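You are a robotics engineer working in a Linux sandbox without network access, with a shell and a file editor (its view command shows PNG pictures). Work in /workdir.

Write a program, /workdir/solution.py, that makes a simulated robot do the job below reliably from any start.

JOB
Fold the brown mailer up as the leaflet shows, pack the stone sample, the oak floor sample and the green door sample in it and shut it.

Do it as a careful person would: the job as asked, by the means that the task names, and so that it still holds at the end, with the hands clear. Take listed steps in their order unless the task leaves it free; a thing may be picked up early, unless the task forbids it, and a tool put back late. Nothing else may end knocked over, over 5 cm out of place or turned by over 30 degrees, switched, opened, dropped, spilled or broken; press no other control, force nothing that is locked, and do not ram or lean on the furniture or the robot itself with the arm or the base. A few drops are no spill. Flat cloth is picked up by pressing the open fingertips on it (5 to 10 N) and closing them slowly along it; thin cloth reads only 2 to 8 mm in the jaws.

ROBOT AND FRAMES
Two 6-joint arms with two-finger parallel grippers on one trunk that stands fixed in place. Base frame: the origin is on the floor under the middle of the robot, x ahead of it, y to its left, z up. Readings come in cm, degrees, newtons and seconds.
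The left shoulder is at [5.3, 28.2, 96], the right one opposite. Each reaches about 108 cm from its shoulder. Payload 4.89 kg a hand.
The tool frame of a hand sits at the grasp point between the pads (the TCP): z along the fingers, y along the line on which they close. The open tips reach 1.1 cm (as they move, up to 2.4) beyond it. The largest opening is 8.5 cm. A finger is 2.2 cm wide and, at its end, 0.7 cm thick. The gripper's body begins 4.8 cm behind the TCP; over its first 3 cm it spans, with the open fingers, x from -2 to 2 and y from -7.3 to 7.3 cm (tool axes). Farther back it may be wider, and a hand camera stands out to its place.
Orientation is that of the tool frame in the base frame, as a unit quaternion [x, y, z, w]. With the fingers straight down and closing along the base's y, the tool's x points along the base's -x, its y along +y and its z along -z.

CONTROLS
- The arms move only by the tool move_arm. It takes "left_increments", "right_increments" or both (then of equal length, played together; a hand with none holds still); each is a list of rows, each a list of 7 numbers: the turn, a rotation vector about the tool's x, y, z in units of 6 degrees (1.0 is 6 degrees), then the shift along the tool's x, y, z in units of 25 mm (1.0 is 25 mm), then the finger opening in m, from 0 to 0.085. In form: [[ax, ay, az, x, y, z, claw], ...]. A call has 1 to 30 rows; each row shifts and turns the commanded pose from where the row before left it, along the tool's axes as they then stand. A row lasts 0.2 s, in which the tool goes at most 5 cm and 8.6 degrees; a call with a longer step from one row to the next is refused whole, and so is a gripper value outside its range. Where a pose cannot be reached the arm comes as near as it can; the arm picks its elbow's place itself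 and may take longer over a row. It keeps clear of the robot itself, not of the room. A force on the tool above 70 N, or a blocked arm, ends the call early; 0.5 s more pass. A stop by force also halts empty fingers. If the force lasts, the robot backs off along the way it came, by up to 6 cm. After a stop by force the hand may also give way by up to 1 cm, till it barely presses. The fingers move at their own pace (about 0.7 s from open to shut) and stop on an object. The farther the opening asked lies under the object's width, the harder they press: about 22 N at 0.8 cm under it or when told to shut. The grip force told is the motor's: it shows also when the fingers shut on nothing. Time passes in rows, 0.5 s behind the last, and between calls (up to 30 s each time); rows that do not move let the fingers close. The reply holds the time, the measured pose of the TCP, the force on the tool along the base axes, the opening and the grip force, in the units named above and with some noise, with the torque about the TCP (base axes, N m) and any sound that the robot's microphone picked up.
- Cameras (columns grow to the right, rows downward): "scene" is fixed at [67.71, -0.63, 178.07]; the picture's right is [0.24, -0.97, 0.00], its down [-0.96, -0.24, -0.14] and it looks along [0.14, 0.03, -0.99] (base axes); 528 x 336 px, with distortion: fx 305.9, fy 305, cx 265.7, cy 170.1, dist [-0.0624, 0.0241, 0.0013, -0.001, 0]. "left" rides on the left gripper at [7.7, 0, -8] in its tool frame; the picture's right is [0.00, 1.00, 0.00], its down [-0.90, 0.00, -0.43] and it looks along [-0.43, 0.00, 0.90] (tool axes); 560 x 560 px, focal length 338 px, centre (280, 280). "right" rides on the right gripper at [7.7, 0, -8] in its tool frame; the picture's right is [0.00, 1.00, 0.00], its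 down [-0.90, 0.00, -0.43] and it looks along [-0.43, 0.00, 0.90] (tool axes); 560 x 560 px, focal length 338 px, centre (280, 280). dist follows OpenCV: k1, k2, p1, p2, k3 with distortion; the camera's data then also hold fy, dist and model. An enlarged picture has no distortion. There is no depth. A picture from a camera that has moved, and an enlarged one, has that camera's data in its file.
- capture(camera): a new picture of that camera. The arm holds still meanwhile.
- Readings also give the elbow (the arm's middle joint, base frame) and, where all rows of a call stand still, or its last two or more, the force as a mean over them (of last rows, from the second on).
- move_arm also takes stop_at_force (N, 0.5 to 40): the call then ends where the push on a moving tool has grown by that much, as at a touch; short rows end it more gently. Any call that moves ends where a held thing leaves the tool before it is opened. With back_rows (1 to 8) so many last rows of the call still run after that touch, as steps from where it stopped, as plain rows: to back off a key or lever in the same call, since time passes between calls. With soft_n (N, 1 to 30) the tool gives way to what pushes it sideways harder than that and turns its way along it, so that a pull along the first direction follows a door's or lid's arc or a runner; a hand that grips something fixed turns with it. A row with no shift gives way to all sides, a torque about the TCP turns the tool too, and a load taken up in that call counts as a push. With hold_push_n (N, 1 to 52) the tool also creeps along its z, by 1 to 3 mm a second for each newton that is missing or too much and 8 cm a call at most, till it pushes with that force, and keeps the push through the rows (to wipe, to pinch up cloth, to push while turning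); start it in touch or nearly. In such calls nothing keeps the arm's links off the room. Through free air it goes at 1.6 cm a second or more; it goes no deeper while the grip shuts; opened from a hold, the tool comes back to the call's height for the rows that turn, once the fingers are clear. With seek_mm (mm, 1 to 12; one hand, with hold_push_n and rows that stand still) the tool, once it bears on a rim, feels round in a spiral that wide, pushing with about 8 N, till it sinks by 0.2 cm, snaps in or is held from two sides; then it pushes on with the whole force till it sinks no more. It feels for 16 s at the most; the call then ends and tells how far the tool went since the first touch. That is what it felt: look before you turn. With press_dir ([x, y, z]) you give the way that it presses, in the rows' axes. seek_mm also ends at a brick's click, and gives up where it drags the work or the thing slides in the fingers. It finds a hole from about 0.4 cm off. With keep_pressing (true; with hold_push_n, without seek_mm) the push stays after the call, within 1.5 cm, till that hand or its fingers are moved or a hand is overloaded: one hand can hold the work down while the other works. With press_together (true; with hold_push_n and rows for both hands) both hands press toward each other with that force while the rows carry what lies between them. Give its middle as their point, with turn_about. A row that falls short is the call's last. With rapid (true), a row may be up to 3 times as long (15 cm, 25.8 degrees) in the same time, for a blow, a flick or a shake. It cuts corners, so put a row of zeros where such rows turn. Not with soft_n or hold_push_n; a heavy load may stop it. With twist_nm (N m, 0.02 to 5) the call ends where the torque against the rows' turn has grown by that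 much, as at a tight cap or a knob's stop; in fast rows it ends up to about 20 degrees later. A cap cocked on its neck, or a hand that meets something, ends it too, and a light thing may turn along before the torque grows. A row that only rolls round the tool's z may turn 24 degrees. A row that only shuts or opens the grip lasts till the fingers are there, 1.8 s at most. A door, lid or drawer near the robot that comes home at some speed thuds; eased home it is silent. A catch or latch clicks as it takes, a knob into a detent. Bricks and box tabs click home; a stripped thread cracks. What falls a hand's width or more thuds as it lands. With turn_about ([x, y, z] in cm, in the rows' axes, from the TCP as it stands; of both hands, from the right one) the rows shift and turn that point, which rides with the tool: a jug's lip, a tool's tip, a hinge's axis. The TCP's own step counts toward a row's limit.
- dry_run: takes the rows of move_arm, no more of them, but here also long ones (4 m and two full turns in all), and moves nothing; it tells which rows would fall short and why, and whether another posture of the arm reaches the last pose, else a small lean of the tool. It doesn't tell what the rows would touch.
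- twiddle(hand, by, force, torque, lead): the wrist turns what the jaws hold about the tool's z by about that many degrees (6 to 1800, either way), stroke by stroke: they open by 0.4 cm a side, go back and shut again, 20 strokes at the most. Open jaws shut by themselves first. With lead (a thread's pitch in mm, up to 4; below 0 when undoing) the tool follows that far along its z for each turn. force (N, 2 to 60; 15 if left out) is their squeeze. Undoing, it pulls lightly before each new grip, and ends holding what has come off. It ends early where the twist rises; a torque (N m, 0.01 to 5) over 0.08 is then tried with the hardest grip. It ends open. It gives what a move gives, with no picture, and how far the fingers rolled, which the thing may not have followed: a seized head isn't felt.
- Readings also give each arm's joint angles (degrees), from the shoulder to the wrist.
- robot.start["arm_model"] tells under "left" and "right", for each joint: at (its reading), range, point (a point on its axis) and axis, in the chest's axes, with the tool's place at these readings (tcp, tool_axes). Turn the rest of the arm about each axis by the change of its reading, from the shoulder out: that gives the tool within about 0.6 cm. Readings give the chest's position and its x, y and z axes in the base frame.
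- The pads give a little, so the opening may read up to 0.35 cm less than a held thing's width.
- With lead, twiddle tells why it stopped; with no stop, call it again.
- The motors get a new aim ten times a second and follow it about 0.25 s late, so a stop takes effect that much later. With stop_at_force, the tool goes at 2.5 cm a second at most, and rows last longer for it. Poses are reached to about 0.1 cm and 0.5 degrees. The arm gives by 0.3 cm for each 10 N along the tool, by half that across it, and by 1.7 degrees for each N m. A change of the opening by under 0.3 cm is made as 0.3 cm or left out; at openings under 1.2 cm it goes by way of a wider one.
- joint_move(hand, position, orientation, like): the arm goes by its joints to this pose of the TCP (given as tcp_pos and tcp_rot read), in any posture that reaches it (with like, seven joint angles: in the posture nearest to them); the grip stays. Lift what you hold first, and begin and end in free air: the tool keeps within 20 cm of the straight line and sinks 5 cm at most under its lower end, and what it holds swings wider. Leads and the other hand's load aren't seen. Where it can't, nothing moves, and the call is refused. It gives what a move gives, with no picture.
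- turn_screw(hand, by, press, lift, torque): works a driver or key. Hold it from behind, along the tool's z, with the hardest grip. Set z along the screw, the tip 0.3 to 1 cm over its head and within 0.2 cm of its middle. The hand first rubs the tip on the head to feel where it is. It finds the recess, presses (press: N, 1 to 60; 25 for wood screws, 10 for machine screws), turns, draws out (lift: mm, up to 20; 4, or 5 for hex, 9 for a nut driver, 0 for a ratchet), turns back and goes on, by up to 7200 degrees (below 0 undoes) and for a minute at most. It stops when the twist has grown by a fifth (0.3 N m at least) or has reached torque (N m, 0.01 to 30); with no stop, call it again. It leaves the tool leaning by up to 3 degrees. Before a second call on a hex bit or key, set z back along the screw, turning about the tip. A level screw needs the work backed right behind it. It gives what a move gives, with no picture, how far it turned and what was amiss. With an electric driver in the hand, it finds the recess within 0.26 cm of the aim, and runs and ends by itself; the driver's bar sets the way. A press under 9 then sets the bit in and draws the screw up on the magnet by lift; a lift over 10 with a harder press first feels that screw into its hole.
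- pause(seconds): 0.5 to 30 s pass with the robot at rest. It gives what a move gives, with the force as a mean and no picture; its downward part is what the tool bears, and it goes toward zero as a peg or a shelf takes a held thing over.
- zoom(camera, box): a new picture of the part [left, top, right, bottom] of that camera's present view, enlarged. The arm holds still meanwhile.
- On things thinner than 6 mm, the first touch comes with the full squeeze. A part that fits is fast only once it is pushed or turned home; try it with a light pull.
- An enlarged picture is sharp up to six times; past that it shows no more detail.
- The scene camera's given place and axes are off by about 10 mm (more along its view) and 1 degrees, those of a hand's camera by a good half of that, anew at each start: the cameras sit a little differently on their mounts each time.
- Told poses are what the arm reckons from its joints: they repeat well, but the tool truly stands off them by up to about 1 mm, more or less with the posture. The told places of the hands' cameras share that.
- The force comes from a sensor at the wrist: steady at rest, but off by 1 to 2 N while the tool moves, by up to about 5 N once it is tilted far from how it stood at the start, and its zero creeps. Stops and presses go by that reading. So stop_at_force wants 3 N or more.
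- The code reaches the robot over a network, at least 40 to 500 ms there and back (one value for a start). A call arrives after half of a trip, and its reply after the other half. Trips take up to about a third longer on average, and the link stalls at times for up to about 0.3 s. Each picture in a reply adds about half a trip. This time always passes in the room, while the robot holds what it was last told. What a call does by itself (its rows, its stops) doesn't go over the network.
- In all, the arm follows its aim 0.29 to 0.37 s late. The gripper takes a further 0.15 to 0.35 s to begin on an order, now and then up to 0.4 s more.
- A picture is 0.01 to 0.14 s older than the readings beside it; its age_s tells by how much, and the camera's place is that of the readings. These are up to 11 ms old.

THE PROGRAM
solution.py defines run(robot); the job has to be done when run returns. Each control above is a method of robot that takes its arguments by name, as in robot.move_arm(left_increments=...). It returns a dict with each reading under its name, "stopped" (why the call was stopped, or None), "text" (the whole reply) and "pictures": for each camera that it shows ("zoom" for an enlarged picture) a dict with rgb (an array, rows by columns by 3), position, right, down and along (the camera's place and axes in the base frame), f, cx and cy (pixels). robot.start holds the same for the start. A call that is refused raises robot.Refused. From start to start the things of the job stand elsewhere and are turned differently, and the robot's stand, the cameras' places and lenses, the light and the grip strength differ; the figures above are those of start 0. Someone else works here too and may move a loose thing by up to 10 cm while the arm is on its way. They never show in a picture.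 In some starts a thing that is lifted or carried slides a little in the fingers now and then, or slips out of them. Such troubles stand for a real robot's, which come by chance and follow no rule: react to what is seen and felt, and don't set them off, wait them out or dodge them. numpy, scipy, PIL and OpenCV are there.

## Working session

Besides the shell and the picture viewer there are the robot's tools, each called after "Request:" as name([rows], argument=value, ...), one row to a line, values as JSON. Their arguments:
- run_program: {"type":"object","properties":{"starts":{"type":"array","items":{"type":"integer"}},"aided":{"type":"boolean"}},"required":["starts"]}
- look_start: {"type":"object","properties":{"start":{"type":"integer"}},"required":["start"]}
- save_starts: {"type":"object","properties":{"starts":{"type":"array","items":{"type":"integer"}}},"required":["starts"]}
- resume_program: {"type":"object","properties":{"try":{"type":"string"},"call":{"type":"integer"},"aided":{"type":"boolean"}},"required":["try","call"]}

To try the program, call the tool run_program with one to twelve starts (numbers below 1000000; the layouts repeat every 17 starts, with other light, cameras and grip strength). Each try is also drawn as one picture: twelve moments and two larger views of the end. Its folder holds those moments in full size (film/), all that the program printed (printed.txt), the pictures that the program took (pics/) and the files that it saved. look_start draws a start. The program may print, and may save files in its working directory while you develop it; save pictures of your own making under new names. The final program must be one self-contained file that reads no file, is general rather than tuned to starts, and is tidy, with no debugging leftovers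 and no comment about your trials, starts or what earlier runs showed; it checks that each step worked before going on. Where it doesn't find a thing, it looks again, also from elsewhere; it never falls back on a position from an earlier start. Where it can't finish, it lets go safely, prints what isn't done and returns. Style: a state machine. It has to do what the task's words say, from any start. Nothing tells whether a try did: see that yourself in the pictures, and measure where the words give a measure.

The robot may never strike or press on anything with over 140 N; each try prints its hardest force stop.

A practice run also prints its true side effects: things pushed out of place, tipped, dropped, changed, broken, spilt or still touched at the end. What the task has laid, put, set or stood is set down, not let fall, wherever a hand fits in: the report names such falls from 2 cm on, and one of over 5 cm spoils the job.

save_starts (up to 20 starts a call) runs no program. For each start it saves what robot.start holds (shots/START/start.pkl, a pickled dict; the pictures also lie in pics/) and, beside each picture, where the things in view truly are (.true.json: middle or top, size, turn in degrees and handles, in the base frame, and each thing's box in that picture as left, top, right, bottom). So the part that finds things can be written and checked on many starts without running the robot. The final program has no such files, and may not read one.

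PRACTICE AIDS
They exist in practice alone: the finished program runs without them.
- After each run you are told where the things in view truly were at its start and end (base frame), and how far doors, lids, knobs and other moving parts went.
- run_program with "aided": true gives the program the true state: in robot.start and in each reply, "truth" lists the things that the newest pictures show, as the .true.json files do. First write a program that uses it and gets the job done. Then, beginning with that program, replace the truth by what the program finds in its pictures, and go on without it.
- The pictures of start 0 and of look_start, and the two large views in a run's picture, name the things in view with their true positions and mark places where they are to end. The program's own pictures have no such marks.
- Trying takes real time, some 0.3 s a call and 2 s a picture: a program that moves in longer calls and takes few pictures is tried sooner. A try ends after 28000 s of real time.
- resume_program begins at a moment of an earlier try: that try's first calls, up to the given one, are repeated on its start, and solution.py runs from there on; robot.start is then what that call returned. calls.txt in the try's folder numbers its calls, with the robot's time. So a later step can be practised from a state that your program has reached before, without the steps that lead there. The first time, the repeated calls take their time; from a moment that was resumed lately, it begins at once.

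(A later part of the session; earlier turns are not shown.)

```bash
cd /workdir; cat src/p5_bench.py
```

```text
# ------------------------------------------------------------------------------------------- skills

class Bench:
    """The arms, the eyes and what is known about the things on the table."""

    def __init__(self, robot):
        self.arms, self.eyes = Arms(robot), Eyes(robot)
        self.box, self.folds = None, {}
        self.samples, self.packed, self.load = {}, [], None

    # -- places

    def on_table(self, x, y, yaw=0):
        table = self.eyes.table.frame
        return Frame(table.point([x, y, 0]), table.yaw + yaw)

    def lookout(self, x, y):
        return self.on_table(x, y).hand(38 * Z, *leaning(10, 180), 8.5)

    def edge_place(self):
        """Where one end of both long walls juts out over the table's edge."""
        return self.on_table(5.2, 1, 180)

    def turning_place(self, yaw):
        return Frame(self.on_table(11, -5).origin - rotation(Z, yaw) @ BLANK_MIDDLE, yaw)

    def work_place(self, inset=6.8):
        """Where the front wall faces the robot and both hands get to every side."""
        return self.on_table(max(inset, 67 - self.eyes.table.frame.origin[0]), 3, -90)

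    def at_edge(self, leeway=1.0):
        goal = self.edge_place()
        return (goal.near(self.box, 2.5 * leeway, 3.5 * leeway)
                and abs(goal.local(self.box.origin)[0]) < 0.45 * leeway)

    def work_area(self):
        """Outlines of the mailer and of the room that it and the hands need at the work place."""
        work = self.work_place()
        return [work.rectangle(-27, 27, -10, 7), work.rectangle(-20, 20, -12, 24),
                *outlines(self.box, self.folds)]

    def swept_area(self):
        """Outlines of all the places where the blank will pass on its way to the work place."""
        edge, work = self.edge_place(), self.work_place()
        first, turn = self.turning_place(self.box.yaw), wrap(edge.yaw - self.box.yaw)
        polygons = self.work_area()
        for share in np.linspace(0, 1, 15):
            for frame in (self.box.toward(first, share), self.turning_place(self.box.yaw + share * turn),
                          self.turning_place(edge.yaw).toward(edge, share)):
                polygons += outlines(frame, {})
            polygons += outlines(edge.toward(work, share), CREASED)
        return polygons

    def neighbours(self, name):
        return [footprint(other, place) for other, place in self.samples.items() if other != name]

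    def free_spot(self, name, area, yaw):
        """The nearest place where a sample lies clear of the area and well apart from the others."""
        grid, origin = Table.GRID, self.samples[name].origin
        points = grid.points(self.eyes.height)
        shape = np.uint8(Grid((-6, -6), (6.1, 6.1), grid.cell).cover([footprint(name, Frame(0 * Z, yaw))]))
        in_reach = np.linalg.norm(grid.places - SHOULDER * [1, np.sign(origin[1])], axis=-1) < REACH
        barred = grid.cover(area, 3.5) | ~self.eyes.table.holds(points, 3)
        for gap in (7, 4, 2):
            taken = cv2.dilate(np.uint8(barred | grid.cover(self.neighbours(name), gap)), shape)
            free = points[(taken == 0) & in_reach & (points[..., 1] * origin[1] > 0)]
            if len(free):
                return Frame(free[np.linalg.norm(free - origin, axis=1).argmin()], yaw)
        raise Trouble(f'there is no room for the {name}')

    # -- getting clear

    def rest(self, *hands):
        """Takes the hands out of the way, to where their cameras see the mailer from the sides."""
        middle = Frame(self.on_table(8, 0).origin, 0)
        poses = {hand: peek(middle, 108 if hand == 'left' else -108, 32.5, 36, 32) for hand in hands}
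        ways = {hand: [pose] for hand, pose in poses.items()
                if np.linalg.norm(self.arms.pose(hand).point - pose.point) > 1}
        if ways:
            self.arms.move(ways, step=5, turn=8.5)

    def let_go(self):
        """Puts a held sample back, opens the jaws and draws both hands away."""
        arms, safe_height = self.arms, self.eyes.height + 28
        with suppress(Trouble):
            self.put_back()
        self.load = None
        for hand in HANDS:
            with suppress(Trouble):
                arms.resync(hand)
                if arms.width(hand) > CARD / 2:
                    arms.grip(hand, min(arms.width(hand) + 2.5, 8.5), rows=4)
                if arms.tip(hand)[2] < safe_height:
                    clear = arms.aim[hand].backed(9)
                    arms.move({hand: [clear, clear.raised(max(0, safe_height - clear.point[2]))]},
                              step=2.5, loaded=True)
        if self.eyes.table:
            with suppress(Trouble):
                self.rest(*HANDS)

    # -- looking

    def look(self, *other_shapes):
        """Finds the mailer anew, in the shape that it should have or in one of the others."""
        self.rest(*HANDS)
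        seen = self.eyes.mailer(self.box, (self.folds, *other_shapes), HANDS)
        if seen.support < 40:
            raise Trouble('the mailer is not to be seen')
        self.box, self.folds = seen.frame, seen.folds
        return self.box

    def confirm_place(self, free_hand=None, held_folds=()):
        """Makes sure that the mailer did not move while a hand was on its way to it."""
        hands, leeway = ([free_hand], 1) if free_hand else ([], 2.5)
        seen = self.eyes.mailer(self.box, [{**self.folds, **dict(held_folds)}], hands)
        if not seen.frame.near(self.box, 0.9 * leeway, 3.5 * leeway):
            self.box = seen.frame
            raise Trouble('the mailer has moved')

    def still_shows(self, folds):
        """Whether the last look found card where it would be only if those folds applied."""
        return self.eyes.shows(self.box, {**self.folds, **folds}, self.folds) > 0.5

    def lid_rise(self):
        """Looks how far the lid, with its wings folded, stands open: 0 if it is shut."""
        self.folds = shut = {**self.folds, **SHUT}
        self.look(*({**shut, 'lid': lid, 'tuck flap': tuck} for lid, tuck in ((-15, 0), (15, 0), (52, 50))))
        if self.eyes.shows(self.box, self.folds, shut) < 0.5:
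            return 0
        return 180 - self.folds['back wall'] - self.folds['lid']

    def spot_samples(self, camera):
        seen = self.eyes.samples(self.eyes.view(camera), self.box, self.folds)
        return {name: place for name, place in seen.items() if name not in self.packed}

    def find_sample(self, name):
        """Looks from above, then with the hands' cameras from one place after another."""
        self.rest(*HANDS)
        seen = self.spot_samples('scene')
        for x, y in ((8, 36), (8, -36), (22, 28), (22, -28), (-4, 44), (-4, -44), (6, 20), (6, -16)):
            if name in seen:
                break
            hand = 'left' if y > 0 else 'right'
            self.arms.move({hand: [self.lookout(x, y)]})
            seen.update(self.spot_samples(hand))
            self.rest(hand)
        self.samples.update(seen)
        if name not in seen:
            raise Trouble(f'the {name} is not to be seen')
        return seen[name]

    def sight(self, name, hand, tolerance):
        """The place of a sample as the hand above it sees it."""
        place, seen = self.samples[name], self.spot_samples(hand).get(name)
        if seen is None or np.linalg.norm(seen.origin - place.origin) > tolerance:
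            raise Trouble(f'the {name} is not where it was')
        self.samples[name] = Frame(seen.origin, place.yaw + wrap(seen.yaw - place.yaw, 180))
        return self.samples[name]

    # -- handling the samples

    def hemmed_in(self, name):
        """Whether another sample or a standing wall is where the open hand must go."""
        cover, place = Table.GRID.cover, self.samples[name]
        walls = outlines(self.box, self.folds) if self.folds else []
        return ((cover([place.rectangle(-1.2, 1.2, -4.7, 4.7)]) & cover(self.neighbours(name))).any()
                or (cover([place.rectangle(-10, 5.5, -8, 8)]) & cover(walls)).any())

    def draw_out(self, name, hand):
        """Presses a slanted finger on a sample that cannot be gripped and draws it to a free spot."""
        arms, place = self.arms, self.samples[name]
        shift = self.free_spot(name, self.work_area(), place.yaw).origin - place.origin
        top = Frame(place.origin, 0).finger(SAMPLES[name][2] * Z, Z, *leaning(33, 180))
        arms.move({hand: [top.raised(24).moved(-10 * X), top.raised(3)]}, step=3)
        if not arms.move({hand: [top.raised(-0.7)]}, step=0.5, touch=True, stop_at_force=4):
            raise Trouble(f'the {name} was missed')
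        arms.press([hand], 7)
        arms.move({hand: [arms.aim[hand].moved(shift)]}, step=1.2, loaded=True, **arms.pressing([hand], 7))
        arms.lift_off([hand], 24)

    def pick(self, name):
        """Takes a sample across its width and lifts it a little. Returns the hand."""
        arms = self.arms
        for _ in range(4):
            place = self.find_sample(name)
            hand = 'left' if place.origin[1] > 0 else 'right'
            if not self.hemmed_in(name) and arms.reaches(hand, over_sample(place, 13)):
                break
            self.draw_out(name, hand)
        else:
            raise Trouble(f'the {name} is out of reach')
        arms.move({hand: [over_sample(place, 26, 8.5).moved(min(0, 82 - place.origin[0]) * X),
                          over_sample(place, 11, 8.5)]})
        arms.move({hand: [over_sample(self.sight(name, hand, 3), 3.4, 7.8)]}, step=3)
        arms.feel({hand: [over_sample(self.sight(name, hand, 1), GRIP_HEIGHT, 7.8)]})
        place = self.sight(name, hand, 0.8)
        arms.grip(hand, 0)
        self.load = name, hand
        self.confirm_load()
        arms.move({hand: [over_sample(place, LOW_CARRY)]}, step=2)
        return hand

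    def confirm_load(self):
        name, hand = self.load
        if abs(self.arms.width(hand) - SAMPLES[name][1]) > 0.4:
            raise Trouble(f'the {name} is not in the hand')

    def set_down(self, place, level=0.0):
        """Lowers the held sample until it bears, at about that level, and lets go."""
        arms, (_, hand) = self.arms, self.load
        self.confirm_load()
        arms.feel({hand: [over_sample(place, level + 2)]})
        arms.move({hand: [over_sample(place, 0)]}, step=0.3, touch=True, stop_at_force=4)
        self.confirm_load()
        arms.move({hand: [arms.pose(hand).opened(6.6)] * 3})
        self.load = None
        arms.move({hand: [over_sample(place, 14, 6.6)]})

    def put_back(self):
        """Takes a sample that is still in the hand back to where it lay."""
        if self.load:
            arms, (name, hand) = self.arms, self.load
            arms.wait(0.5)
            self.confirm_load()
            arms.resync(hand)
            here, back = arms.aim[hand], over_sample(self.samples[name], LOW_CARRY)
            way = [back]
            if abs(self.box.local(here.point)[0]) < 16 and self.folds:
                over_wall = here.raised(over_sample(self.box, HIGH_CARRY).point[2] - here.point[2])
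                outward = np.sign(self.box.local(back.point)[0]) * self.box.axes[:, 0]
                outside = over_wall.moved((25 - (here.point - self.box.origin) @ outward) * outward)
                way = [over_wall, outside, outside.raised(LOW_CARRY - HIGH_CARRY), back]
            arms.move({hand: way}, step=2.5, loaded=True)
            self.set_down(self.samples[name])

    def crosswise(self, x):
        """A sample's place in or beside the box, with its length from front to back."""
        return Frame(self.box.point([x, 0.3, 0]), self.box.yaw + 90)

    def stack_height(self):
        return CARD + sum(SAMPLES[name][2] for name in self.packed)

    def stack(self, side):
        self.set_down(self.crosswise(0), self.stack_height())
        self.arms.move({SIDES[side]: [upright(self.box, [18 * side, -5, 18], opening=5)]})

    def lay_in(self, name):
        """Lays a sample in the middle of the box, on top of those that are in."""
        arms, box, hand = self.arms, self.box, self.pick(name)
        side = 1 if hand == 'right' else -1
        lying = self.samples[name]
        wide = side * max(0, 25 - side * box.local(lying.origin)[0]) * box.axes[:, 0]
        arms.move({hand: [over_sample(lying, LOW_CARRY).moved(wide)]
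                   + [over_sample(self.crosswise(side * x), LOW_CARRY) for x in (23, 17)]}, step=3)
        self.confirm_place(SIDES[-side])
        self.confirm_load()
        arms.move({hand: [over_sample(self.crosswise(side * x), HIGH_CARRY) for x in (16, 0)]})
        self.stack(side)

    def restack(self, name, x):
        """Takes up a sample that has fallen into the box, if the hand fits, and lays it down squarely."""
        arms, side, room = self.arms, 1 if x > 0 else -1, 2.4 if self.packed else 1.3
        if abs(x) > room + 1.8:
            return
        hand, level, place = SIDES[side], self.stack_height(), self.crosswise(np.clip(x, -room, room))
        arms.move({hand: [over_sample(place, height, 8.5) for height in (20, level + 4)]})
        arms.move({hand: [over_sample(place, level - 0.4, 8.5)]}, stop_at_force=6)
        arms.move({hand: [over_sample(place, level + GRIP_HEIGHT, opening) for opening in (7.5, 6.5, 0)]})
        arms.wait(0.6)
        self.load = name, hand
        self.confirm_load()
        arms.move({hand: [over_sample(place, level + LOW_CARRY)]}, step=2)
        self.stack(side)

    # -- moving the mailer

    def slide(self, shift, turn):
        """Shifts and turns the flat blank under a finger of each hand."""
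        arms, middle = self.arms, self.box.point(BLANK_MIDDLE)
        sweep = np.clip(1.25 * turn + 2 * np.sign(turn), -60, 60)
        ahead, aside = (0, 11) if turn else (-4.5, 9.8)
        ahead = max(ahead, 3 - self.eyes.table.frame.local(middle + shift)[0])

        def fingers(shares, height):
            frames = [Frame(middle + 1.05 * share * shift, sweep * (share - 0.5)) for share in shares]
            return {hand: [upright(frame, [ahead, side * aside, height], -X) for frame in frames]
                    for hand, side in (('left', 1), ('right', -1))}

        arms.move(fingers([0], 18), step=5)
        arms.move(fingers([0], 3))
        arms.feel(fingers([0], 0.7))
        self.confirm_place()
        arms.press(HANDS, 18)
        arms.move(fingers(np.linspace(0, 1, 7)[1:], 0.7), step=1.2, loaded=True, hold_push_n=18)
        arms.lift_off(HANDS, 12)
        yaw = self.box.yaw + sweep / 1.25
        self.box = Frame(middle + shift - rotation(Z, yaw) @ BLANK_MIDDLE, yaw)

    def pin_base(self, force):
        self.arms.move({'left': [hold_base(self.box, 14), hold_base(self.box, 3)]})
        self.arms.feel({'left': [hold_base(self.box, 0.7)]})
        self.arms.press(['left'], force)
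        self.confirm_place('right')

    def unpin_base(self):
        self.arms.lift_off(['left'], 9)
        self.arms.move({'left': [self.box.hand([2, -16, 24], *leaning(30, -90))]})

    def drag(self, shift):
        """Shifts the mailer under one finger, which keeps clear of the raised lid."""
        self.pin_base(18)
        self.arms.move({'left': [self.arms.aim['left'].moved(shift)]}, step=1.2, loaded=True,
                       **self.arms.pressing(['left'], 18))
        self.box = Frame(self.box.origin + shift, self.box.yaw)
        self.unpin_base()

    def carry(self, hand, goal):
        """Slides the mailer over the table by the wall that the hand holds."""
        hold, start = self.arms.aim[hand], self.box
        self.box = start.toward(goal, 0.5)
        self.arms.move({hand: [hold.carried(start, start.toward(goal, share))
                               for share in np.linspace(0, 1, 10)[1:]]}, step=2, turn=6)
        self.confirm_card(hand)
        self.box = goal

    def confirm_card(self, hand, layers=1):
        """Checks the width of the jaws, and once more if they may still be on their way."""
        for _ in range(2):
            if abs(self.arms.width(hand) - layers * CARD) < 0.08 + 0.08 * layers:
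                return
            self.arms.wait(1)
        raise Trouble(f'the {hand} hand does not hold the card')

    def take_front_wall(self, side, place):
        """The hand of the other side holds the front wall upright and brings the mailer to the place."""
        arms, hand = self.arms, SIDES[-side]
        astride = hold_front_wall(self.box, side, self.folds['front wall']).opened(5)
        arms.move({hand: [astride.backed(11), astride.backed(4.5)]})
        arms.feel({hand: [astride]})
        arms.grip(hand, 0)
        self.confirm_card(hand)
        arms.move({hand: [hold_front_wall(self.box, side)]}, turn=6)
        self.confirm_place(SIDES[side], {'front wall': 90})
        if not self.box.near(place, 1.5, 5):
            self.carry(hand, place)
        return self.box

    def leave_front_wall(self, side, angle):
        hold = hold_front_wall(self.box, side, angle)
        self.arms.move({SIDES[-side]: [hold] + [hold.opened(3.5)] * 4 + [hold.opened(3.5).backed(12)]})

    def settle(self):
        """Finds the folded mailer and brings it back to the work place if it has left it."""
        if not self.look().near(self.work_place(), 3, 9):
            self.take_front_wall(1, self.work_place())
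            self.leave_front_wall(1, 90)
            self.look()
        return self.box

    # -- folding the walls

    def lift_lid(self):
        """Gets a finger under the wing that juts over the table's edge and swings it up."""
        arms, box = self.arms, self.box
        below = box.hand([15, 24.5, -2], *leaning(40, 65))
        arms.move({'right': [below.raised(14), below.raised(7)]})
        arms.feel({'right': [below]})
        arms.feel({'right': [under_wing(box, 0, 0.8)]})
        arms.move({'right': [under_wing(box, angle) for angle in range(0, 136, 15)]}, step=2)
        arms.wait(1.5)
        arms.move({'right': [under_wing(box, angle) for angle in (110, 85, 60, 42)]}, step=3)

    def crease_back_wall(self):
        """Bends the back wall right over, for card springs back by about half."""
        arms, box = self.arms, self.box
        arms.move({'right': [behind_back_wall(box, 45, 7.9, 9, 62, 62), raising_back_wall(box, 55)]}, step=2)
        arms.move({'right': [raising_back_wall(box, angle) for angle in (60, 75, 90, 105, 120, 132)]}, step=1.5)
        for angle in (135, 145, 155, 163, 170, 176):
            arms.move({'right': [creasing_back_wall(box, angle)]}, step=0.8, turn=5, loaded=True)
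            if np.linalg.norm(arms.force('right')) > 40:
                break
        arms.wait(4)
        arms.move({'right': [creasing_back_wall(box, angle) for angle in (160, 140, 120)]
                   + [raising_back_wall(box, angle) for angle in (100, 85, 70)]}, step=1, loaded=True)
        arms.move({'right': [box.hand(tip, *leaning(25, 75)) for tip in ([5, 21, 10], [5, 26, 26])]})

    def raise_front_wall(self, goal):
        """Pinches the front wall where it juts out, folds it up and carries the mailer by it."""
        arms, box = self.arms, self.box

        def pinch(frame, angle, lift=0.2):
            return pinch_front_wall(frame, 7.9, angle, 22, lift)

        astride = pinch(box, 12, -0.9).opened(4)
        arms.move({'left': [box.hand([6, -16, 14], *leaning(45, -75), 4), astride.backed(5.5).raised(9),
                            astride.backed(5.5)]})
        arms.feel({'left': [astride]})
        arms.move({'left': [pinch(box, 12, 0.1)]})
        arms.wait(0.6)
        self.confirm_card('left')
        self.confirm_place('right')
        arms.move({'left': [pinch(box, angle) for angle in (25, 40, 55, 70, 90)]}, turn=6)
        self.confirm_card('left')
        self.folds['front wall'] = 56
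        self.carry('left', goal)
        arms.move({'left': [pinch(goal, 110)] * 8})
        loose = pinch(goal, 62, 0.1)
        arms.move({'left': [pinch(goal, 90, 0.1), loose] + [loose.opened(4)] * 4 + [loose.opened(4).backed(9)]})

    def fold_ear(self, side, end, first, last):
        arms, box, hand = self.arms, self.box, SIDES[side]
        ready, clear = on_ear(box, side, end, first, 2.2), on_ear(box, side, end, 90, 1)
        arms.move({hand: [ready.backed(6).moved(box.axes @ [4 * side, -0.5, 5]), ready.backed(6)]})
        arms.feel({hand: [ready]})
        arms.move({hand: [on_ear(box, side, end, angle) for angle in np.linspace(first, last, 9)]}, step=1.5)
        arms.wait(2)
        arms.move({hand: [on_ear(box, side, end, 140), on_ear(box, side, end, 110), clear, clear.backed(10)]},
                  step=3)

    def right_back_wall(self, side):
        """Pulls the back wall upright by its ear, whose corner would else stand in the side wall's way."""
        arms, box, hand = self.arms, self.box, SIDES[side]
        astride = upright(box, [9.4 * side, 2.9, 3.8], opening=3.5)
        arms.move({hand: [astride.moved(box.axes @ [5 * side, 0, 14]), astride.raised(4)]})
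        arms.feel({hand: [astride]})
        arms.grip(hand, 0)
        self.confirm_card(hand)
        pulled = astride.turned(box.point([0, BASE_Y, 0]), box.axes[:, 0],
                                np.clip(91 - self.folds['back wall'], 3, 14))
        arms.move({hand: [pulled.opened(0)] * 4 + [pulled] * 4 + [pulled.raised(5)]}, step=1, turn=3)

    def roll_flat_flap(self, side):
        """Tips the mailer to get a finger under its side flap, raises that and rolls it over the ears."""
        arms, box, hand, holder = self.arms, self.box, SIDES[side], SIDES[-side]

        def tipped(angle):
            return hold_front_wall(box, side).turned(box.point([-side * BASE_X, 0, 0]), box.axes[:, 1],
                                                     -side * angle)

        outside = beside(box, side, 26, 3.5, 40, 0)
        arms.move({hand: [outside.raised(12), outside], holder: [tipped(0), tipped(12)]})
        self.confirm_card(holder)
        arms.move({hand: [under_side_flap(box, side, 22)]}, step=2)
        arms.move({hand: [under_side_flap(box, side, angle) for angle in (35, 50, 60)],
                   holder: [tipped(6), tipped(0)]}, step=2)
        arms.move({hand: [under_side_flap(box, side, angle, 5) for angle in (60, 60, 70, 80, 90)]}, step=2)
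        arms.move({hand: [rolling_inner_wall(box, side, angle) for angle in range(15, 91, 15)]}, step=1)

    def raise_sprung_flap(self, side):
        arms, box, hand = self.arms, self.box, SIDES[side]
        ready = raising_outer_wall(box, side, 28)
        arms.move({hand: [ready.backed(7).raised(9), ready.backed(5)]})
        arms.feel({hand: [ready]})
        arms.move({hand: [raising_outer_wall(box, side, angle) for angle in range(30, 91, 10)]}, step=1)

    def pinch_walls(self, side):
        """Swings the inner wall down against the ears; rising a little eases its tabs over the base."""
        arms, box, hand = self.arms, self.box, SIDES[side]

        def astride(x, z, opening):
            return upright(box, [side * x, 0, z], opening=opening)

        arms.move({hand: [beside(box, side, 5, 3.2, 0, 5)]}, step=1)
        arms.move({hand: [astride(8.5, 2.2, 3.5)] * 3 + [astride(8.5, 1.5, 3.5)]}, step=1)
        for rise in (0.3, 0.6, 0.9):
            with suppress(Slip):
                arms.move({hand: [astride(9.1, 1.5, 2.4)] * 3}, step=1)
            with suppress(Slip):
                arms.move({hand: [astride(9.48, 1.5 + rise * share, 0) for share in np.linspace(0, 1, 6)]})
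            if arms.width(hand) < 3.6 * CARD:
                break
        self.confirm_card(hand, 3)
        arms.move({hand: [astride(9.48, 1.6, 4)] * 4 + [astride(9.48, WALL + 3, 4)]})

    def press_tabs_home(self, side, clicks_before):
        arms, box, hand = self.arms, self.box, SIDES[side]
        arms.grip(hand, 0)
        arms.move({hand: [upright(box, [side * 9.48, 0, WALL + 1])]}, step=1)
        for force in (26, 45):
            arms.press([hand], force, rows=7, keep=False)
            if arms.clicks >= clicks_before + 2:
                break
        arms.lift_off([hand], 6)
        arms.move({hand: [upright(box, [side * 20, -4, 18])]})

    # -- folding the lid

    def take_wings(self, sides):
        arms = self.arms
        pinches = {SIDES[side]: pinch_wing(self.box, side, 0) for side in sides}
        for index, (hand, pinch) in enumerate(pinches.items()):
            wide = pinch.opened(8.5)
            arms.move({hand: [wide.backed(9).raised(4), wide.backed(7), wide]})
            if index == 0:
                self.confirm_place(SIDES[-sides[0]])
        arms.move({hand: [pinch] for hand, pinch in pinches.items()})
        for hand in pinches:
            self.confirm_card(hand)

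    def bend_wing(self, side):
        arms, box, hand = self.arms, self.box, SIDES[side]
        self.folds[f'{hand} lid wing'] = 80
        arms.move({hand: [pinch_wing(box, side, angle) for angle in range(20, 121, 20)]}, turn=7)
        arms.wait(1)
        loose = pinch_wing(box, side, 62)
        arms.move({hand: [pinch_wing(box, side, 100), pinch_wing(box, side, 80), loose] + [loose.opened(4)] * 3
                   + [loose.opened(4).backed(6.3), pinch_wing(box, side, 30).opened(4.1).backed(7.8)]})

    def take_lid(self, side, rise):
        """Squeezes a bent wing flat against the lid and keeps hold of both."""
        arms, hand = self.arms, SIDES[side]
        outside, at_edge, *inside = (fork_lid(self.box, side, *stage, rise) for stage in FORK_STAGES)
        if arms.tip(hand)[2] > self.eyes.height + 28:
            arms.move({hand: [outside.backed(4).raised(6)]})
        arms.move({hand: [outside]})
        arms.move({hand: [at_edge]}, step=1.5)
        with suppress(Slip):
            arms.move({hand: inside}, step=0.7)
        arms.move({hand: [hold_lid(self.box, side, rise)]})
        arms.wait(1.5)
        self.confirm_card(hand, 2.5)

    def tuck_in(self, rise):
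        """Lowers the held lid while a finger bends the tuck flap past the front wall."""
        arms, box = self.arms, self.box
        arms.move({'left': [hold_lid(box, -1, angle) for angle in np.linspace(rise, 45, 7)[1:]]}, step=1.5)
        arms.move({'right': [upright(box, [16, -5, 24]), on_tuck(box, 45, 0, 4.3, 3).raised(4),
                             on_tuck(box, 45, 0, 4.3, 2)]})
        for stages in (TUCK_STAGES[:6], TUCK_STAGES[6:]):
            arms.move({'right': [on_tuck(box, *stage) for stage in stages],
                       'left': [hold_lid(box, -1, stage[0]) for stage in stages]}, step=1.2)

    def hand_over_lid(self):
        """Puts the right finger on the nearly shut lid, so that the left hand can let go of it."""
        arms, box, rise = self.arms, self.box, TUCK_STAGES[-1][0]
        away = on_tuck(box, *TUCK_STAGES[-1], 2)
        arms.move({'right': [away, away.raised(5), on_lid(box, rise, 1.5), on_lid(box, rise)]}, step=2)
        arms.move({'left': [fork_lid(box, -1, depth, 1.4, 0.6, rise) for depth in (3, 3, 3, -4)]}, step=1.5)
        arms.move({'left': [fork_lid(box, -1, -8, 1.4, 0.6, rise).raised(10)]})

    def press_lid_home(self):
        arms, box = self.arms, self.box
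        arms.move({'right': [on_lid(box, rise) for rise in (12, 4, 0)]}, step=0.7, touch=True, stop_at_force=12)
        for force in (12, 25):
            arms.press(['right'], force, rows=5, keep=False)
            if box.local(arms.tip('right'))[2] < WALL + CARD + 0.6:
                arms.lift_off(['right'], 10)
                return
        raise Trouble('the lid does not go right down')
```

```bash
cd /workdir; cat src/p1_core.py src/p2_model.py src/p4_poses.py
```

```text
"""Folds a mailer from its flat blank, packs three samples in it and shuts it.

Lengths are in cm, angles in degrees and forces in newtons. The mailer's own frame lies under the
middle of its base, with x along the front wall, y toward the lid and z up. `side` is +1 for the
mailer's right and -1 for its left.
"""
from collections import namedtuple
from contextlib import suppress

import cv2
import numpy as np
from scipy.spatial.transform import Rotation

X, Y, Z = np.eye(3)
SIDES = {1: 'right', -1: 'left'}
HANDS = ('left', 'right')


class Trouble(Exception):
    """A step did not go as planned."""


class Slip(Trouble):
    """What the fingers were on has left them."""


# ---------------------------------------------------------------------------------------- geometry

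def sin(angle):
    return np.sin(np.radians(angle))


def cos(angle):
    return np.cos(np.radians(angle))


def wrap(angle, period=360):
    return (angle + period / 2) % period - period / 2


def unit(vector):
    return np.asarray(vector, float) / np.linalg.norm(vector)


def heading(azimuth):
    return np.array([cos(azimuth), sin(azimuth), 0.0])


def rotation(axis, angle):
    cross = np.array([[0, -axis[2], axis[1]], [axis[2], 0, -axis[0]], [-axis[1], axis[0], 0]])
    return np.eye(3) + sin(angle) * cross + (1 - cos(angle)) * cross @ cross


def leaning(lean, azimuth):
    """Finger and camera directions of a hand whose wrist leans toward the azimuth."""
    out = heading(azimuth)
    return -sin(lean) * out - cos(lean) * Z, cos(lean) * out - sin(lean) * Z


PAD_WIDTH, PAD_THICKNESS = 2.2, 0.75


def tip_reach(opening):
    """How far the fingertips stand beyond the TCP."""
    return np.sqrt(5.75 ** 2 - (opening / 2 - 0.57) ** 2) - 3.41


class Pose(namedtuple('Pose', 'point axes opening')):
    """Place of the TCP, axes of the tool and opening of the jaws."""

    def moved(self, shift):
        return self._replace(point=self.point + shift)

    def raised(self, height):
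        return self.moved(height * Z)

    def backed(self, distance):
        return self.moved(-distance * self.axes[:, 2])

    def opened(self, opening):
        return self._replace(opening=opening)

    def turned(self, centre, axis, angle):
        turn = rotation(axis, angle)
        return Pose(centre + turn @ (self.point - centre), turn @ self.axes, self.opening)

    def carried(self, start, end):
        """The pose that stands to the second frame as this one does to the first."""
        return Pose(end.point(start.local(self.point)), end.axes @ start.axes.T @ self.axes, self.opening)


class Frame:
    """An upright frame on the table."""

    def __init__(self, origin, yaw):
        self.origin, self.yaw = np.array(origin, float), wrap(yaw)
        self.axes = rotation(Z, yaw)

    def point(self, local):
        return self.origin + np.asarray(local, float) @ self.axes.T

    def local(self, point):
        return (point - self.origin) @ self.axes

    def toward(self, other, share):
        return Frame(self.origin + share * (other.origin - self.origin),
                     self.yaw + share * wrap(other.yaw - self.yaw))

    def near(self, other, distance, turn):
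        return (np.linalg.norm(self.origin - other.origin) < distance
                and abs(wrap(self.yaw - other.yaw)) < turn)

    def rectangle(self, near, far, right, left):
        return self.point([[near, right, 0], [far, right, 0], [far, left, 0], [near, left, 0]])

    def hand(self, tip, along, camera, opening=0.0):
        """The pose with the middle of the fingertips at `tip`."""
        z = unit(along)
        y = unit(np.cross(z, camera))
        axes = self.axes @ np.column_stack([np.cross(y, z), y, z])
        return Pose(self.point(tip) - tip_reach(opening) * axes[:, 2], axes, opening)

    def finger(self, contact, normal, along, camera):
        """The pose in which the shut fingers touch a face with that normal at `contact`."""
        y = unit(np.cross(along, camera))
        x = np.cross(y, along)
        corner = sum(half * np.clip(axis @ normal / 0.15, -1, 1) * axis
                     for axis, half in ((x, PAD_WIDTH / 2), (y, PAD_THICKNESS)))
        return self.hand(contact + corner, along, camera)


# -------------------------------------------------------------------------------------------- arms

class Arms:
    """Moves both hands along lists of poses and keeps the newest readings."""

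    GIVE = np.array([0.015, 0.015, 0.03])

    def __init__(self, robot):
        self.robot, self.reading = robot, robot.start
        self.aim = {hand: self.pose(hand) for hand in HANDS}
        self.clicks = 0

    def pose(self, hand):
        return Pose(np.array(self.reading[hand + '_tcp_pos'], float),
                    Rotation.from_quat(self.reading[hand + '_tcp_rot']).as_matrix(),
                    float(np.clip(self.width(hand), 0, 8.5)))

    def tip(self, hand):
        pose = self.pose(hand)
        return pose.point + tip_reach(pose.opening) * pose.axes[:, 2]

    def width(self, hand):
        return self.reading[hand + '_gripper_width']

    def force(self, hand):
        return np.array(self.reading[hand + '_wrist_force'], float)

    def call(self, control, **arguments):
        try:
            self.reading = getattr(self.robot, control)(**arguments)
        except self.robot.Refused as refusal:
            raise Trouble(f'a move was refused ({refusal})') from None
        self.clicks += str(self.reading.get('heard')).count('click')

    def wait(self, seconds):
        self.call('pause', seconds=seconds)

    def resync(self, hand):
        """Works out where a hand is aimed from where it is and how far its load bends it."""
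        pose = self.pose(hand)
        give = pose.axes @ (self.GIVE * (self.force(hand) @ pose.axes))
        self.aim[hand] = Pose(pose.point - give, pose.axes, self.aim[hand].opening)

    @staticmethod
    def row(start, end):
        turn = Rotation.from_matrix(start.axes.T @ end.axes).as_rotvec(degrees=True)
        shift = (end.point - start.point) @ start.axes
        return [float(value) for value in (*turn / 6, *shift / 2.5, end.opening / 100)]

    def spread(self, ways, step, turn):
        """Cuts the ways into equally many poses that lie at most a step and a turn apart."""
        length = max(len(way) for way in ways.values())
        tracks = {hand: [self.aim[hand]] for hand in ways}
        for index in range(length):
            legs, count = {}, 1
            for hand, way in ways.items():
                start, end = tracks[hand][-1], way[min(index, len(way) - 1)]
                twist = Rotation.from_matrix(start.axes.T @ end.axes).as_rotvec()
                legs[hand] = start, end, twist
                count = max(count, np.linalg.norm(end.point - start.point) / step,
                            np.degrees(np.linalg.norm(twist)) / turn)
            count = int(np.ceil(count - 1e-6))
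            for hand, (start, end, twist) in legs.items():
                for share in np.arange(1, count + 1) / count:
                    tracks[hand].append(Pose(
                        start.point + share * (end.point - start.point),
                        start.axes @ Rotation.from_rotvec(share * twist).as_matrix(), end.opening))
        return tracks

    def move(self, ways, step=4.0, turn=8.0, loaded=False, touch=False, **options):
        """Takes each hand along its way. With `touch`, a stop by force is expected and returned."""
        for hand in ways:
            if not loaded and np.linalg.norm(self.force(hand)) < 3.5:
                self.aim[hand] = self.pose(hand).opened(self.aim[hand].opening)
        tracks = self.spread(ways, step, turn)
        count = len(next(iter(tracks.values()))) - 1
        for first in range(0, count, 30):
            last = min(count, first + 30)
            rows = {hand + '_increments': [self.row(*track[i:i + 2]) for i in range(first, last)]
                    for hand, track in tracks.items()}
            self.call('move_arm', **rows, **options)
            self.aim.update({hand: track[last] for hand, track in tracks.items()})
            stopped = self.reading['stopped']
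            if stopped:
                for hand in HANDS:
                    self.resync(hand)
                if 'left the tool' in stopped:
                    raise Slip(stopped.split(';')[0])
                if touch:
                    return True
                raise Trouble(stopped.split(';')[0])
            self.confirm_arrival(tracks, loaded, 'hold_push_n' in options)
        return False

    def confirm_arrival(self, hands, loaded, creeping):
        late = [hand for hand in hands if not creeping
                and np.linalg.norm(self.pose(hand).point - self.aim[hand].point)
                > (3.5 if loaded else 1.5) + np.linalg.norm(self.force(hand)) / 20]
        late += [key for key, told in self.reading.items() if 'out of reach' in key and told]
        if late or creeping:
            for hand in hands:
                self.resync(hand)
        if late:
            raise Trouble(f'a hand fell short ({late[0]})')

    def feel(self, ways, **options):
        """A slow move for the last stretch toward things, which ends at any unforeseen contact."""
        self.move(ways, stop_at_force=14, **options)

    def grip(self, hand, opening, rows=1):
        self.move({hand: [self.aim[hand].opened(opening)] * rows}, loaded=True)

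    def pressing(self, hands, force):
        """The options of a move that presses straight down; several hands must point down."""
        if len(hands) > 1:
            return {'hold_push_n': force}
        return {'hold_push_n': force, 'press_dir': (-Z @ self.aim[hands[0]].axes).tolist()}

    def press(self, hands, force, rows=3, keep=True):
        self.move({hand: [self.aim[hand]] * rows for hand in hands}, loaded=True, keep_pressing=keep,
                  **self.pressing(hands, force))

    def lift_off(self, hands, height):
        self.move({hand: [self.aim[hand].raised(height)] for hand in hands}, loaded=True)

    def reaches(self, hand, pose):
        reply = self.robot.dry_run(**{hand + '_increments': [self.row(self.aim[hand], pose)]})
        return 'every row is in reach' in reply['text']


# ------------------------------------------------------------------------------------- the things

CARD = 0.3
BASE_X, BASE_Y, WALL = 9.82, 6.15, 6.31
LID_X, LID_LENGTH = 8.72, 11.97
BLANK_MIDDLE = np.array([0.0, 6.0, 0.0])
SAMPLES = {'stone sample': (7.5, 5.0, 1.8), 'oak floor sample': (9.0, 5.0, 1.6),
           'green door sample': (8.0, 5.0, 1.6)}

Panel = namedtuple('Panel', 'parent crease axis outline')


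def cut_blank():
    """The panels of the flat blank, each with the crease by which it hangs on its parent."""
    def panel(parent, crease, axis, outline, mirror=(1, 1)):
        points = np.array(outline) * mirror
        return Panel(parent, np.array([*crease, CARD / 2]), axis,
                     np.column_stack([points, np.full(len(points), CARD / 2)]))

    def both_halves(half):
        return half + [(-x, y) for x, y in reversed(half)]

    def strip(near, far, half_near, half_far):
        return [(near, -half_near), (far, -half_far), (far, half_far), (near, half_near)]

    ear = [(9.5, 6.35), (14.7, 6.35), (15.1, 6.75), (15.1, 10.6), (13.1, 11.9), (9.5, 12.2)]
    wing = [(8.72, 12.7), (10, 12.95), (11.3, 13.85), (12.7, 15.45), (13.97, 17.95), (13.97, 21.75),
            (8.72, 23.55)]
    panels = {
        'base': panel(None, (0, 0), X, both_halves([(9.82, -6.15), (9.82, 6.15)])),
        'front wall': panel('base', (0, -6.15), -X, both_halves([(9.5, -6.15), (9.5, -12.4)])),
        'back wall': panel('base', (0, 6.15), X, both_halves([(9.5, 6.15), (9.5, 12.46)])),
        'lid': panel('back wall', (0, 12.46), X, both_halves([(8.72, 12.46), (8.72, 24.43)])),
        'tuck flap': panel('lid', (0, 24.43), X,
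                           both_halves([(8.2, 24.43), (8.2, 28.3), (7.6, 29.6), (6.4, 30.1)])),
    }
    for side, name in SIDES.items():
        for part, parent, x, outline, end in (
                ('back ear', 'back wall', 9.5, ear, 1),
                ('front ear', 'front wall', 9.5, ear, -1),
                ('lid wing', 'lid', 8.72, wing, 1),
                ('outer wall', 'base', 9.82, strip(9.82, 16.13, 6.2, 6.2), 1),
                ('wall top', f'{name} outer wall', 16.13, strip(16.13, 16.8, 6.2, 6.2), 1),
                ('inner wall', f'{name} wall top', 16.8, strip(16.8, 22.8, 5.85, 5.55), 1)):
            panels[f'{name} {part}'] = panel(parent, (side * x, 0), -side * Y, outline, (side, end))
    return panels


PANELS = cut_blank()


def both(part, angle):
    return {f'{name} {part}': angle for name in SIDES.values()}


def side_wall_folds(side, outer, top, inner):
    return {f'{SIDES[side]} {part}': angle
            for part, angle in (('outer wall', outer), ('wall top', top), ('inner wall', inner))}


def ear_folds(side, back, front):
    return {f'{SIDES[side]} back ear': back, f'{SIDES[side]} front ear': front}


LID_FLAPS = {'tuck flap': 0, **both('lid wing', 0)}
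LIFTED = {'back wall': 64}
CREASED = {'back wall': 88, 'lid': -17, **both('back ear', -43), **LID_FLAPS}
SHUT = {'back wall': 90, 'lid': 91, 'tuck flap': 89, **both('lid wing', 100)}


def placements(frame, folds):
    """Turn and shift that take each panel from the flat blank to its place in the room."""
    placed = {None: (frame.axes, frame.origin)}
    for name, panel in PANELS.items():
        turn, shift = placed[panel.parent]
        fold = rotation(panel.axis, folds.get(name, 0))
        placed[name] = turn @ fold, turn @ (panel.crease - fold @ panel.crease) + shift
    del placed[None]
    return placed


def outlines(frame, folds):
    return [PANELS[name].outline @ turn.T + shift
            for name, (turn, shift) in placements(frame, folds).items()]


def footprint(name, place):
    length, width, _ = SAMPLES[name]
    return place.rectangle(-length / 2, length / 2, -width / 2, width / 2)


# ------------------------------------------------------------------------- where the hands must be

def mirrored(side, azimuth):
    return azimuth if side > 0 else 180 - azimuth


def peek(frame, azimuth, distance, height, lean):
    """A hand that stands off toward the azimuth and turns its camera on the frame's origin."""
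    return frame.hand(distance * heading(azimuth) + height * Z, *leaning(lean, azimuth))


def upright(frame, tip, camera=-Y, opening=0.0):
    return frame.hand(tip, -Z, camera, opening)


SHOULDER, REACH = np.array([5.3, 28.2]), 84
GRIP_HEIGHT, LOW_CARRY, HIGH_CARRY = 0.4, 3.2, 8.6


def over_sample(place, height, opening=0.0):
    """Jaws across a sample's width, with their tips at that height when they touch its sides."""
    return upright(place, height * Z, -X, 5).opened(opening)


def hold_base(box, height):
    return box.hand([1, -4.1, height], *leaning(36, -90))


def behind_back_wall(box, angle, x, radius, lean, azimuth, gap=0.0):
    """A finger on the outer face of the back wall, or of what lies in line with it."""
    along, normal = np.array([0, cos(angle), sin(angle)]), np.array([0, sin(angle), -cos(angle)])
    contact = np.array([x, BASE_Y, CARD / 2]) + radius * along + (CARD / 2 + gap) * normal
    return box.finger(contact, normal, *leaning(lean, azimuth))


def under_wing(box, angle, gap=0.0):
    return behind_back_wall(box, angle, 11.7, 13.3, 60, 55, gap)


def raising_back_wall(box, angle):
    return behind_back_wall(box, angle, np.interp(angle, [60, 110], [7.9, 2.5]),
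                            np.interp(angle, [90, 130], [4.5, 5.2]),
                            np.interp(angle, [50, 100, 136], [68, 55, 42]), 62)


def creasing_back_wall(box, angle):
    return behind_back_wall(box, angle, 1.5, 5.4, np.interp(angle, [130, 160], [50, 36]), 80)


def pinch_front_wall(box, x, angle, slant=0, lift=0.0):
    """Jaws across the front wall, which stands at the angle; the wrist slants along the wall."""
    along = np.array([0, -cos(angle), sin(angle)])
    return box.hand(np.array([x, -BASE_Y, CARD / 2 + lift]) + 2.8 * along,
                    -(cos(slant) * along + sin(slant) * X), np.sign(x) * X)


def hold_front_wall(box, side, angle=90):
    """The hold that leaves the given side free for the other hand."""
    return pinch_front_wall(box, -6.0 * side, angle, lift=0.05)


def on_ear(box, side, end, angle, gap=0.0):
    """A finger on the outer face of an ear; `end` is +1 at the back wall and -1 at the front."""
    along = np.array([side * cos(angle), -end * sin(angle), 0])
    normal = np.array([side * sin(angle), end * cos(angle), 0])
    root = np.array([9.5 * side, BASE_Y + 0.2, 2.3] if end > 0 else [9.5 * side, -BASE_Y, 2.6])
    contact = root + 4.2 * along + (CARD / 2 + gap) * normal
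    if end < 0:
        return box.finger(contact, normal, leaning(10, mirrored(side, 0))[0], -Y)
    lean = np.interp(angle, [-45, 0, 60, 170], [49, 38, 30, 24])
    azimuth = np.interp(angle, [-45, 0, 60, 120, 170], [25, 5, -15, -45, -70])
    return box.finger(contact, normal, *leaning(lean, mirrored(side, azimuth)))


def beside(box, side, x, z, lean, opening):
    """Jaws that open across a side wall, with the back of the inner fingertip at x and z."""
    half = opening / 2 + PAD_THICKNESS
    return box.hand([side * (x + half * cos(lean)), 0, z - half * sin(lean)],
                    leaning(lean, mirrored(side, 0))[0], -Y, opening)


def under_side_flap(box, side, angle, opening=0.0):
    return beside(box, side, BASE_X + 11 * cos(angle) + CARD / 2 * sin(angle),
                  CARD / 2 + 11 * sin(angle) - CARD / 2 * cos(angle),
                  np.interp(angle, [30, 80], [40, 0]), opening)


def raising_outer_wall(box, side, angle):
    """The outer pad on a side wall whose inner wall is bent already and passes between the jaws."""
    lean, span = np.interp(angle, [30, 90], [60, 20]), 5 + PAD_THICKNESS
    return beside(box, side, BASE_X + 5.2 * cos(angle) + CARD / 2 * sin(angle) - span * cos(lean),
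                  CARD / 2 + 5.2 * sin(angle) - CARD / 2 * cos(angle) + span * sin(lean), lean, 5)


def rolling_inner_wall(box, side, angle):
    return beside(box, side, BASE_X - 0.67 * sin(angle / 2) - 4.2 * sin(angle) + CARD / 2 * cos(angle),
                  WALL + CARD / 2 + 0.67 * cos(angle / 2) + 4.2 * cos(angle) + CARD / 2 * sin(angle), 0, 5)


LID_HINGE = np.array([0, BASE_Y, WALL + CARD / 2])
LID_OPEN, WING_GRIP, WING_SLANT = 108, 7.4, 25

# Depth, opening and gap behind the lid, as the jaws go over a bent wing.
FORK_STAGES = ((-5.5, 4.1, 0.6), (0, 4.1, 0.6), (2, 4.1, 0.5), (2.6, 3, 0.3), (3, 1.6, 0.1))

# Rise of the lid, bend of the tuck flap and the finger's distance from its crease, as the lid shuts.
TUCK_STAGES = ((45, 0, 4.3), (45, 25, 4.3), (45, 50, 4.3), (44, 70, 4.3), (42, 92, 4.3), (38, 122, 4.1),
               (32, 126, 3.9), (27, 127, 3.7), (21, 122, 3.1))


def lid_axes(rise):
    """Directions from the hinge along the lid and out of its inner face; it is shut at rise 0."""
    return np.array([0, -cos(rise), sin(rise)]), np.array([0, -sin(rise), -cos(rise)])


def pinch_wing(box, side, angle):
    along, inward = lid_axes(LID_OPEN)
    out = side * cos(angle) * X + sin(angle) * inward
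    return box.hand(LID_HINGE + WING_GRIP * along + side * LID_X * X + 2.2 * out,
                    -(cos(WING_SLANT) * out + sin(WING_SLANT) * along), -along)


def fork_lid(box, side, depth, opening, behind, rise=LID_OPEN):
    """Jaws astride the lid's side edge, `depth` past it, with the rear pad `behind` the lid."""
    along, inward = lid_axes(rise)
    tip = (LID_HINGE + WING_GRIP * along + side * (LID_X - depth) * X
           + (opening / 2 - behind - CARD / 2) * inward)
    return box.hand(tip, -(side * cos(WING_SLANT) * X + sin(WING_SLANT) * along), -along, opening)


def hold_lid(box, side, rise=LID_OPEN):
    return fork_lid(box, side, 3, 2 * CARD, 0, rise).opened(0)


def on_tuck(box, rise, angle, radius, gap=0.0):
    along, inward = lid_axes(rise)
    normal = sin(angle) * along - cos(angle) * inward
    contact = (LID_HINGE + LID_LENGTH * along + radius * (cos(angle) * along + sin(angle) * inward)
               - 2 * X + (CARD / 2 + gap) * normal)
    return box.finger(contact, normal, *leaning(np.interp(angle, [0, 100], [0, 30]), -90))


def on_lid(box, rise, gap=0.0):
    along, inward = lid_axes(rise)
    return box.finger(LID_HINGE + 10 * along - (CARD / 2 + gap) * inward, -inward, *leaning(20, -90))
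```

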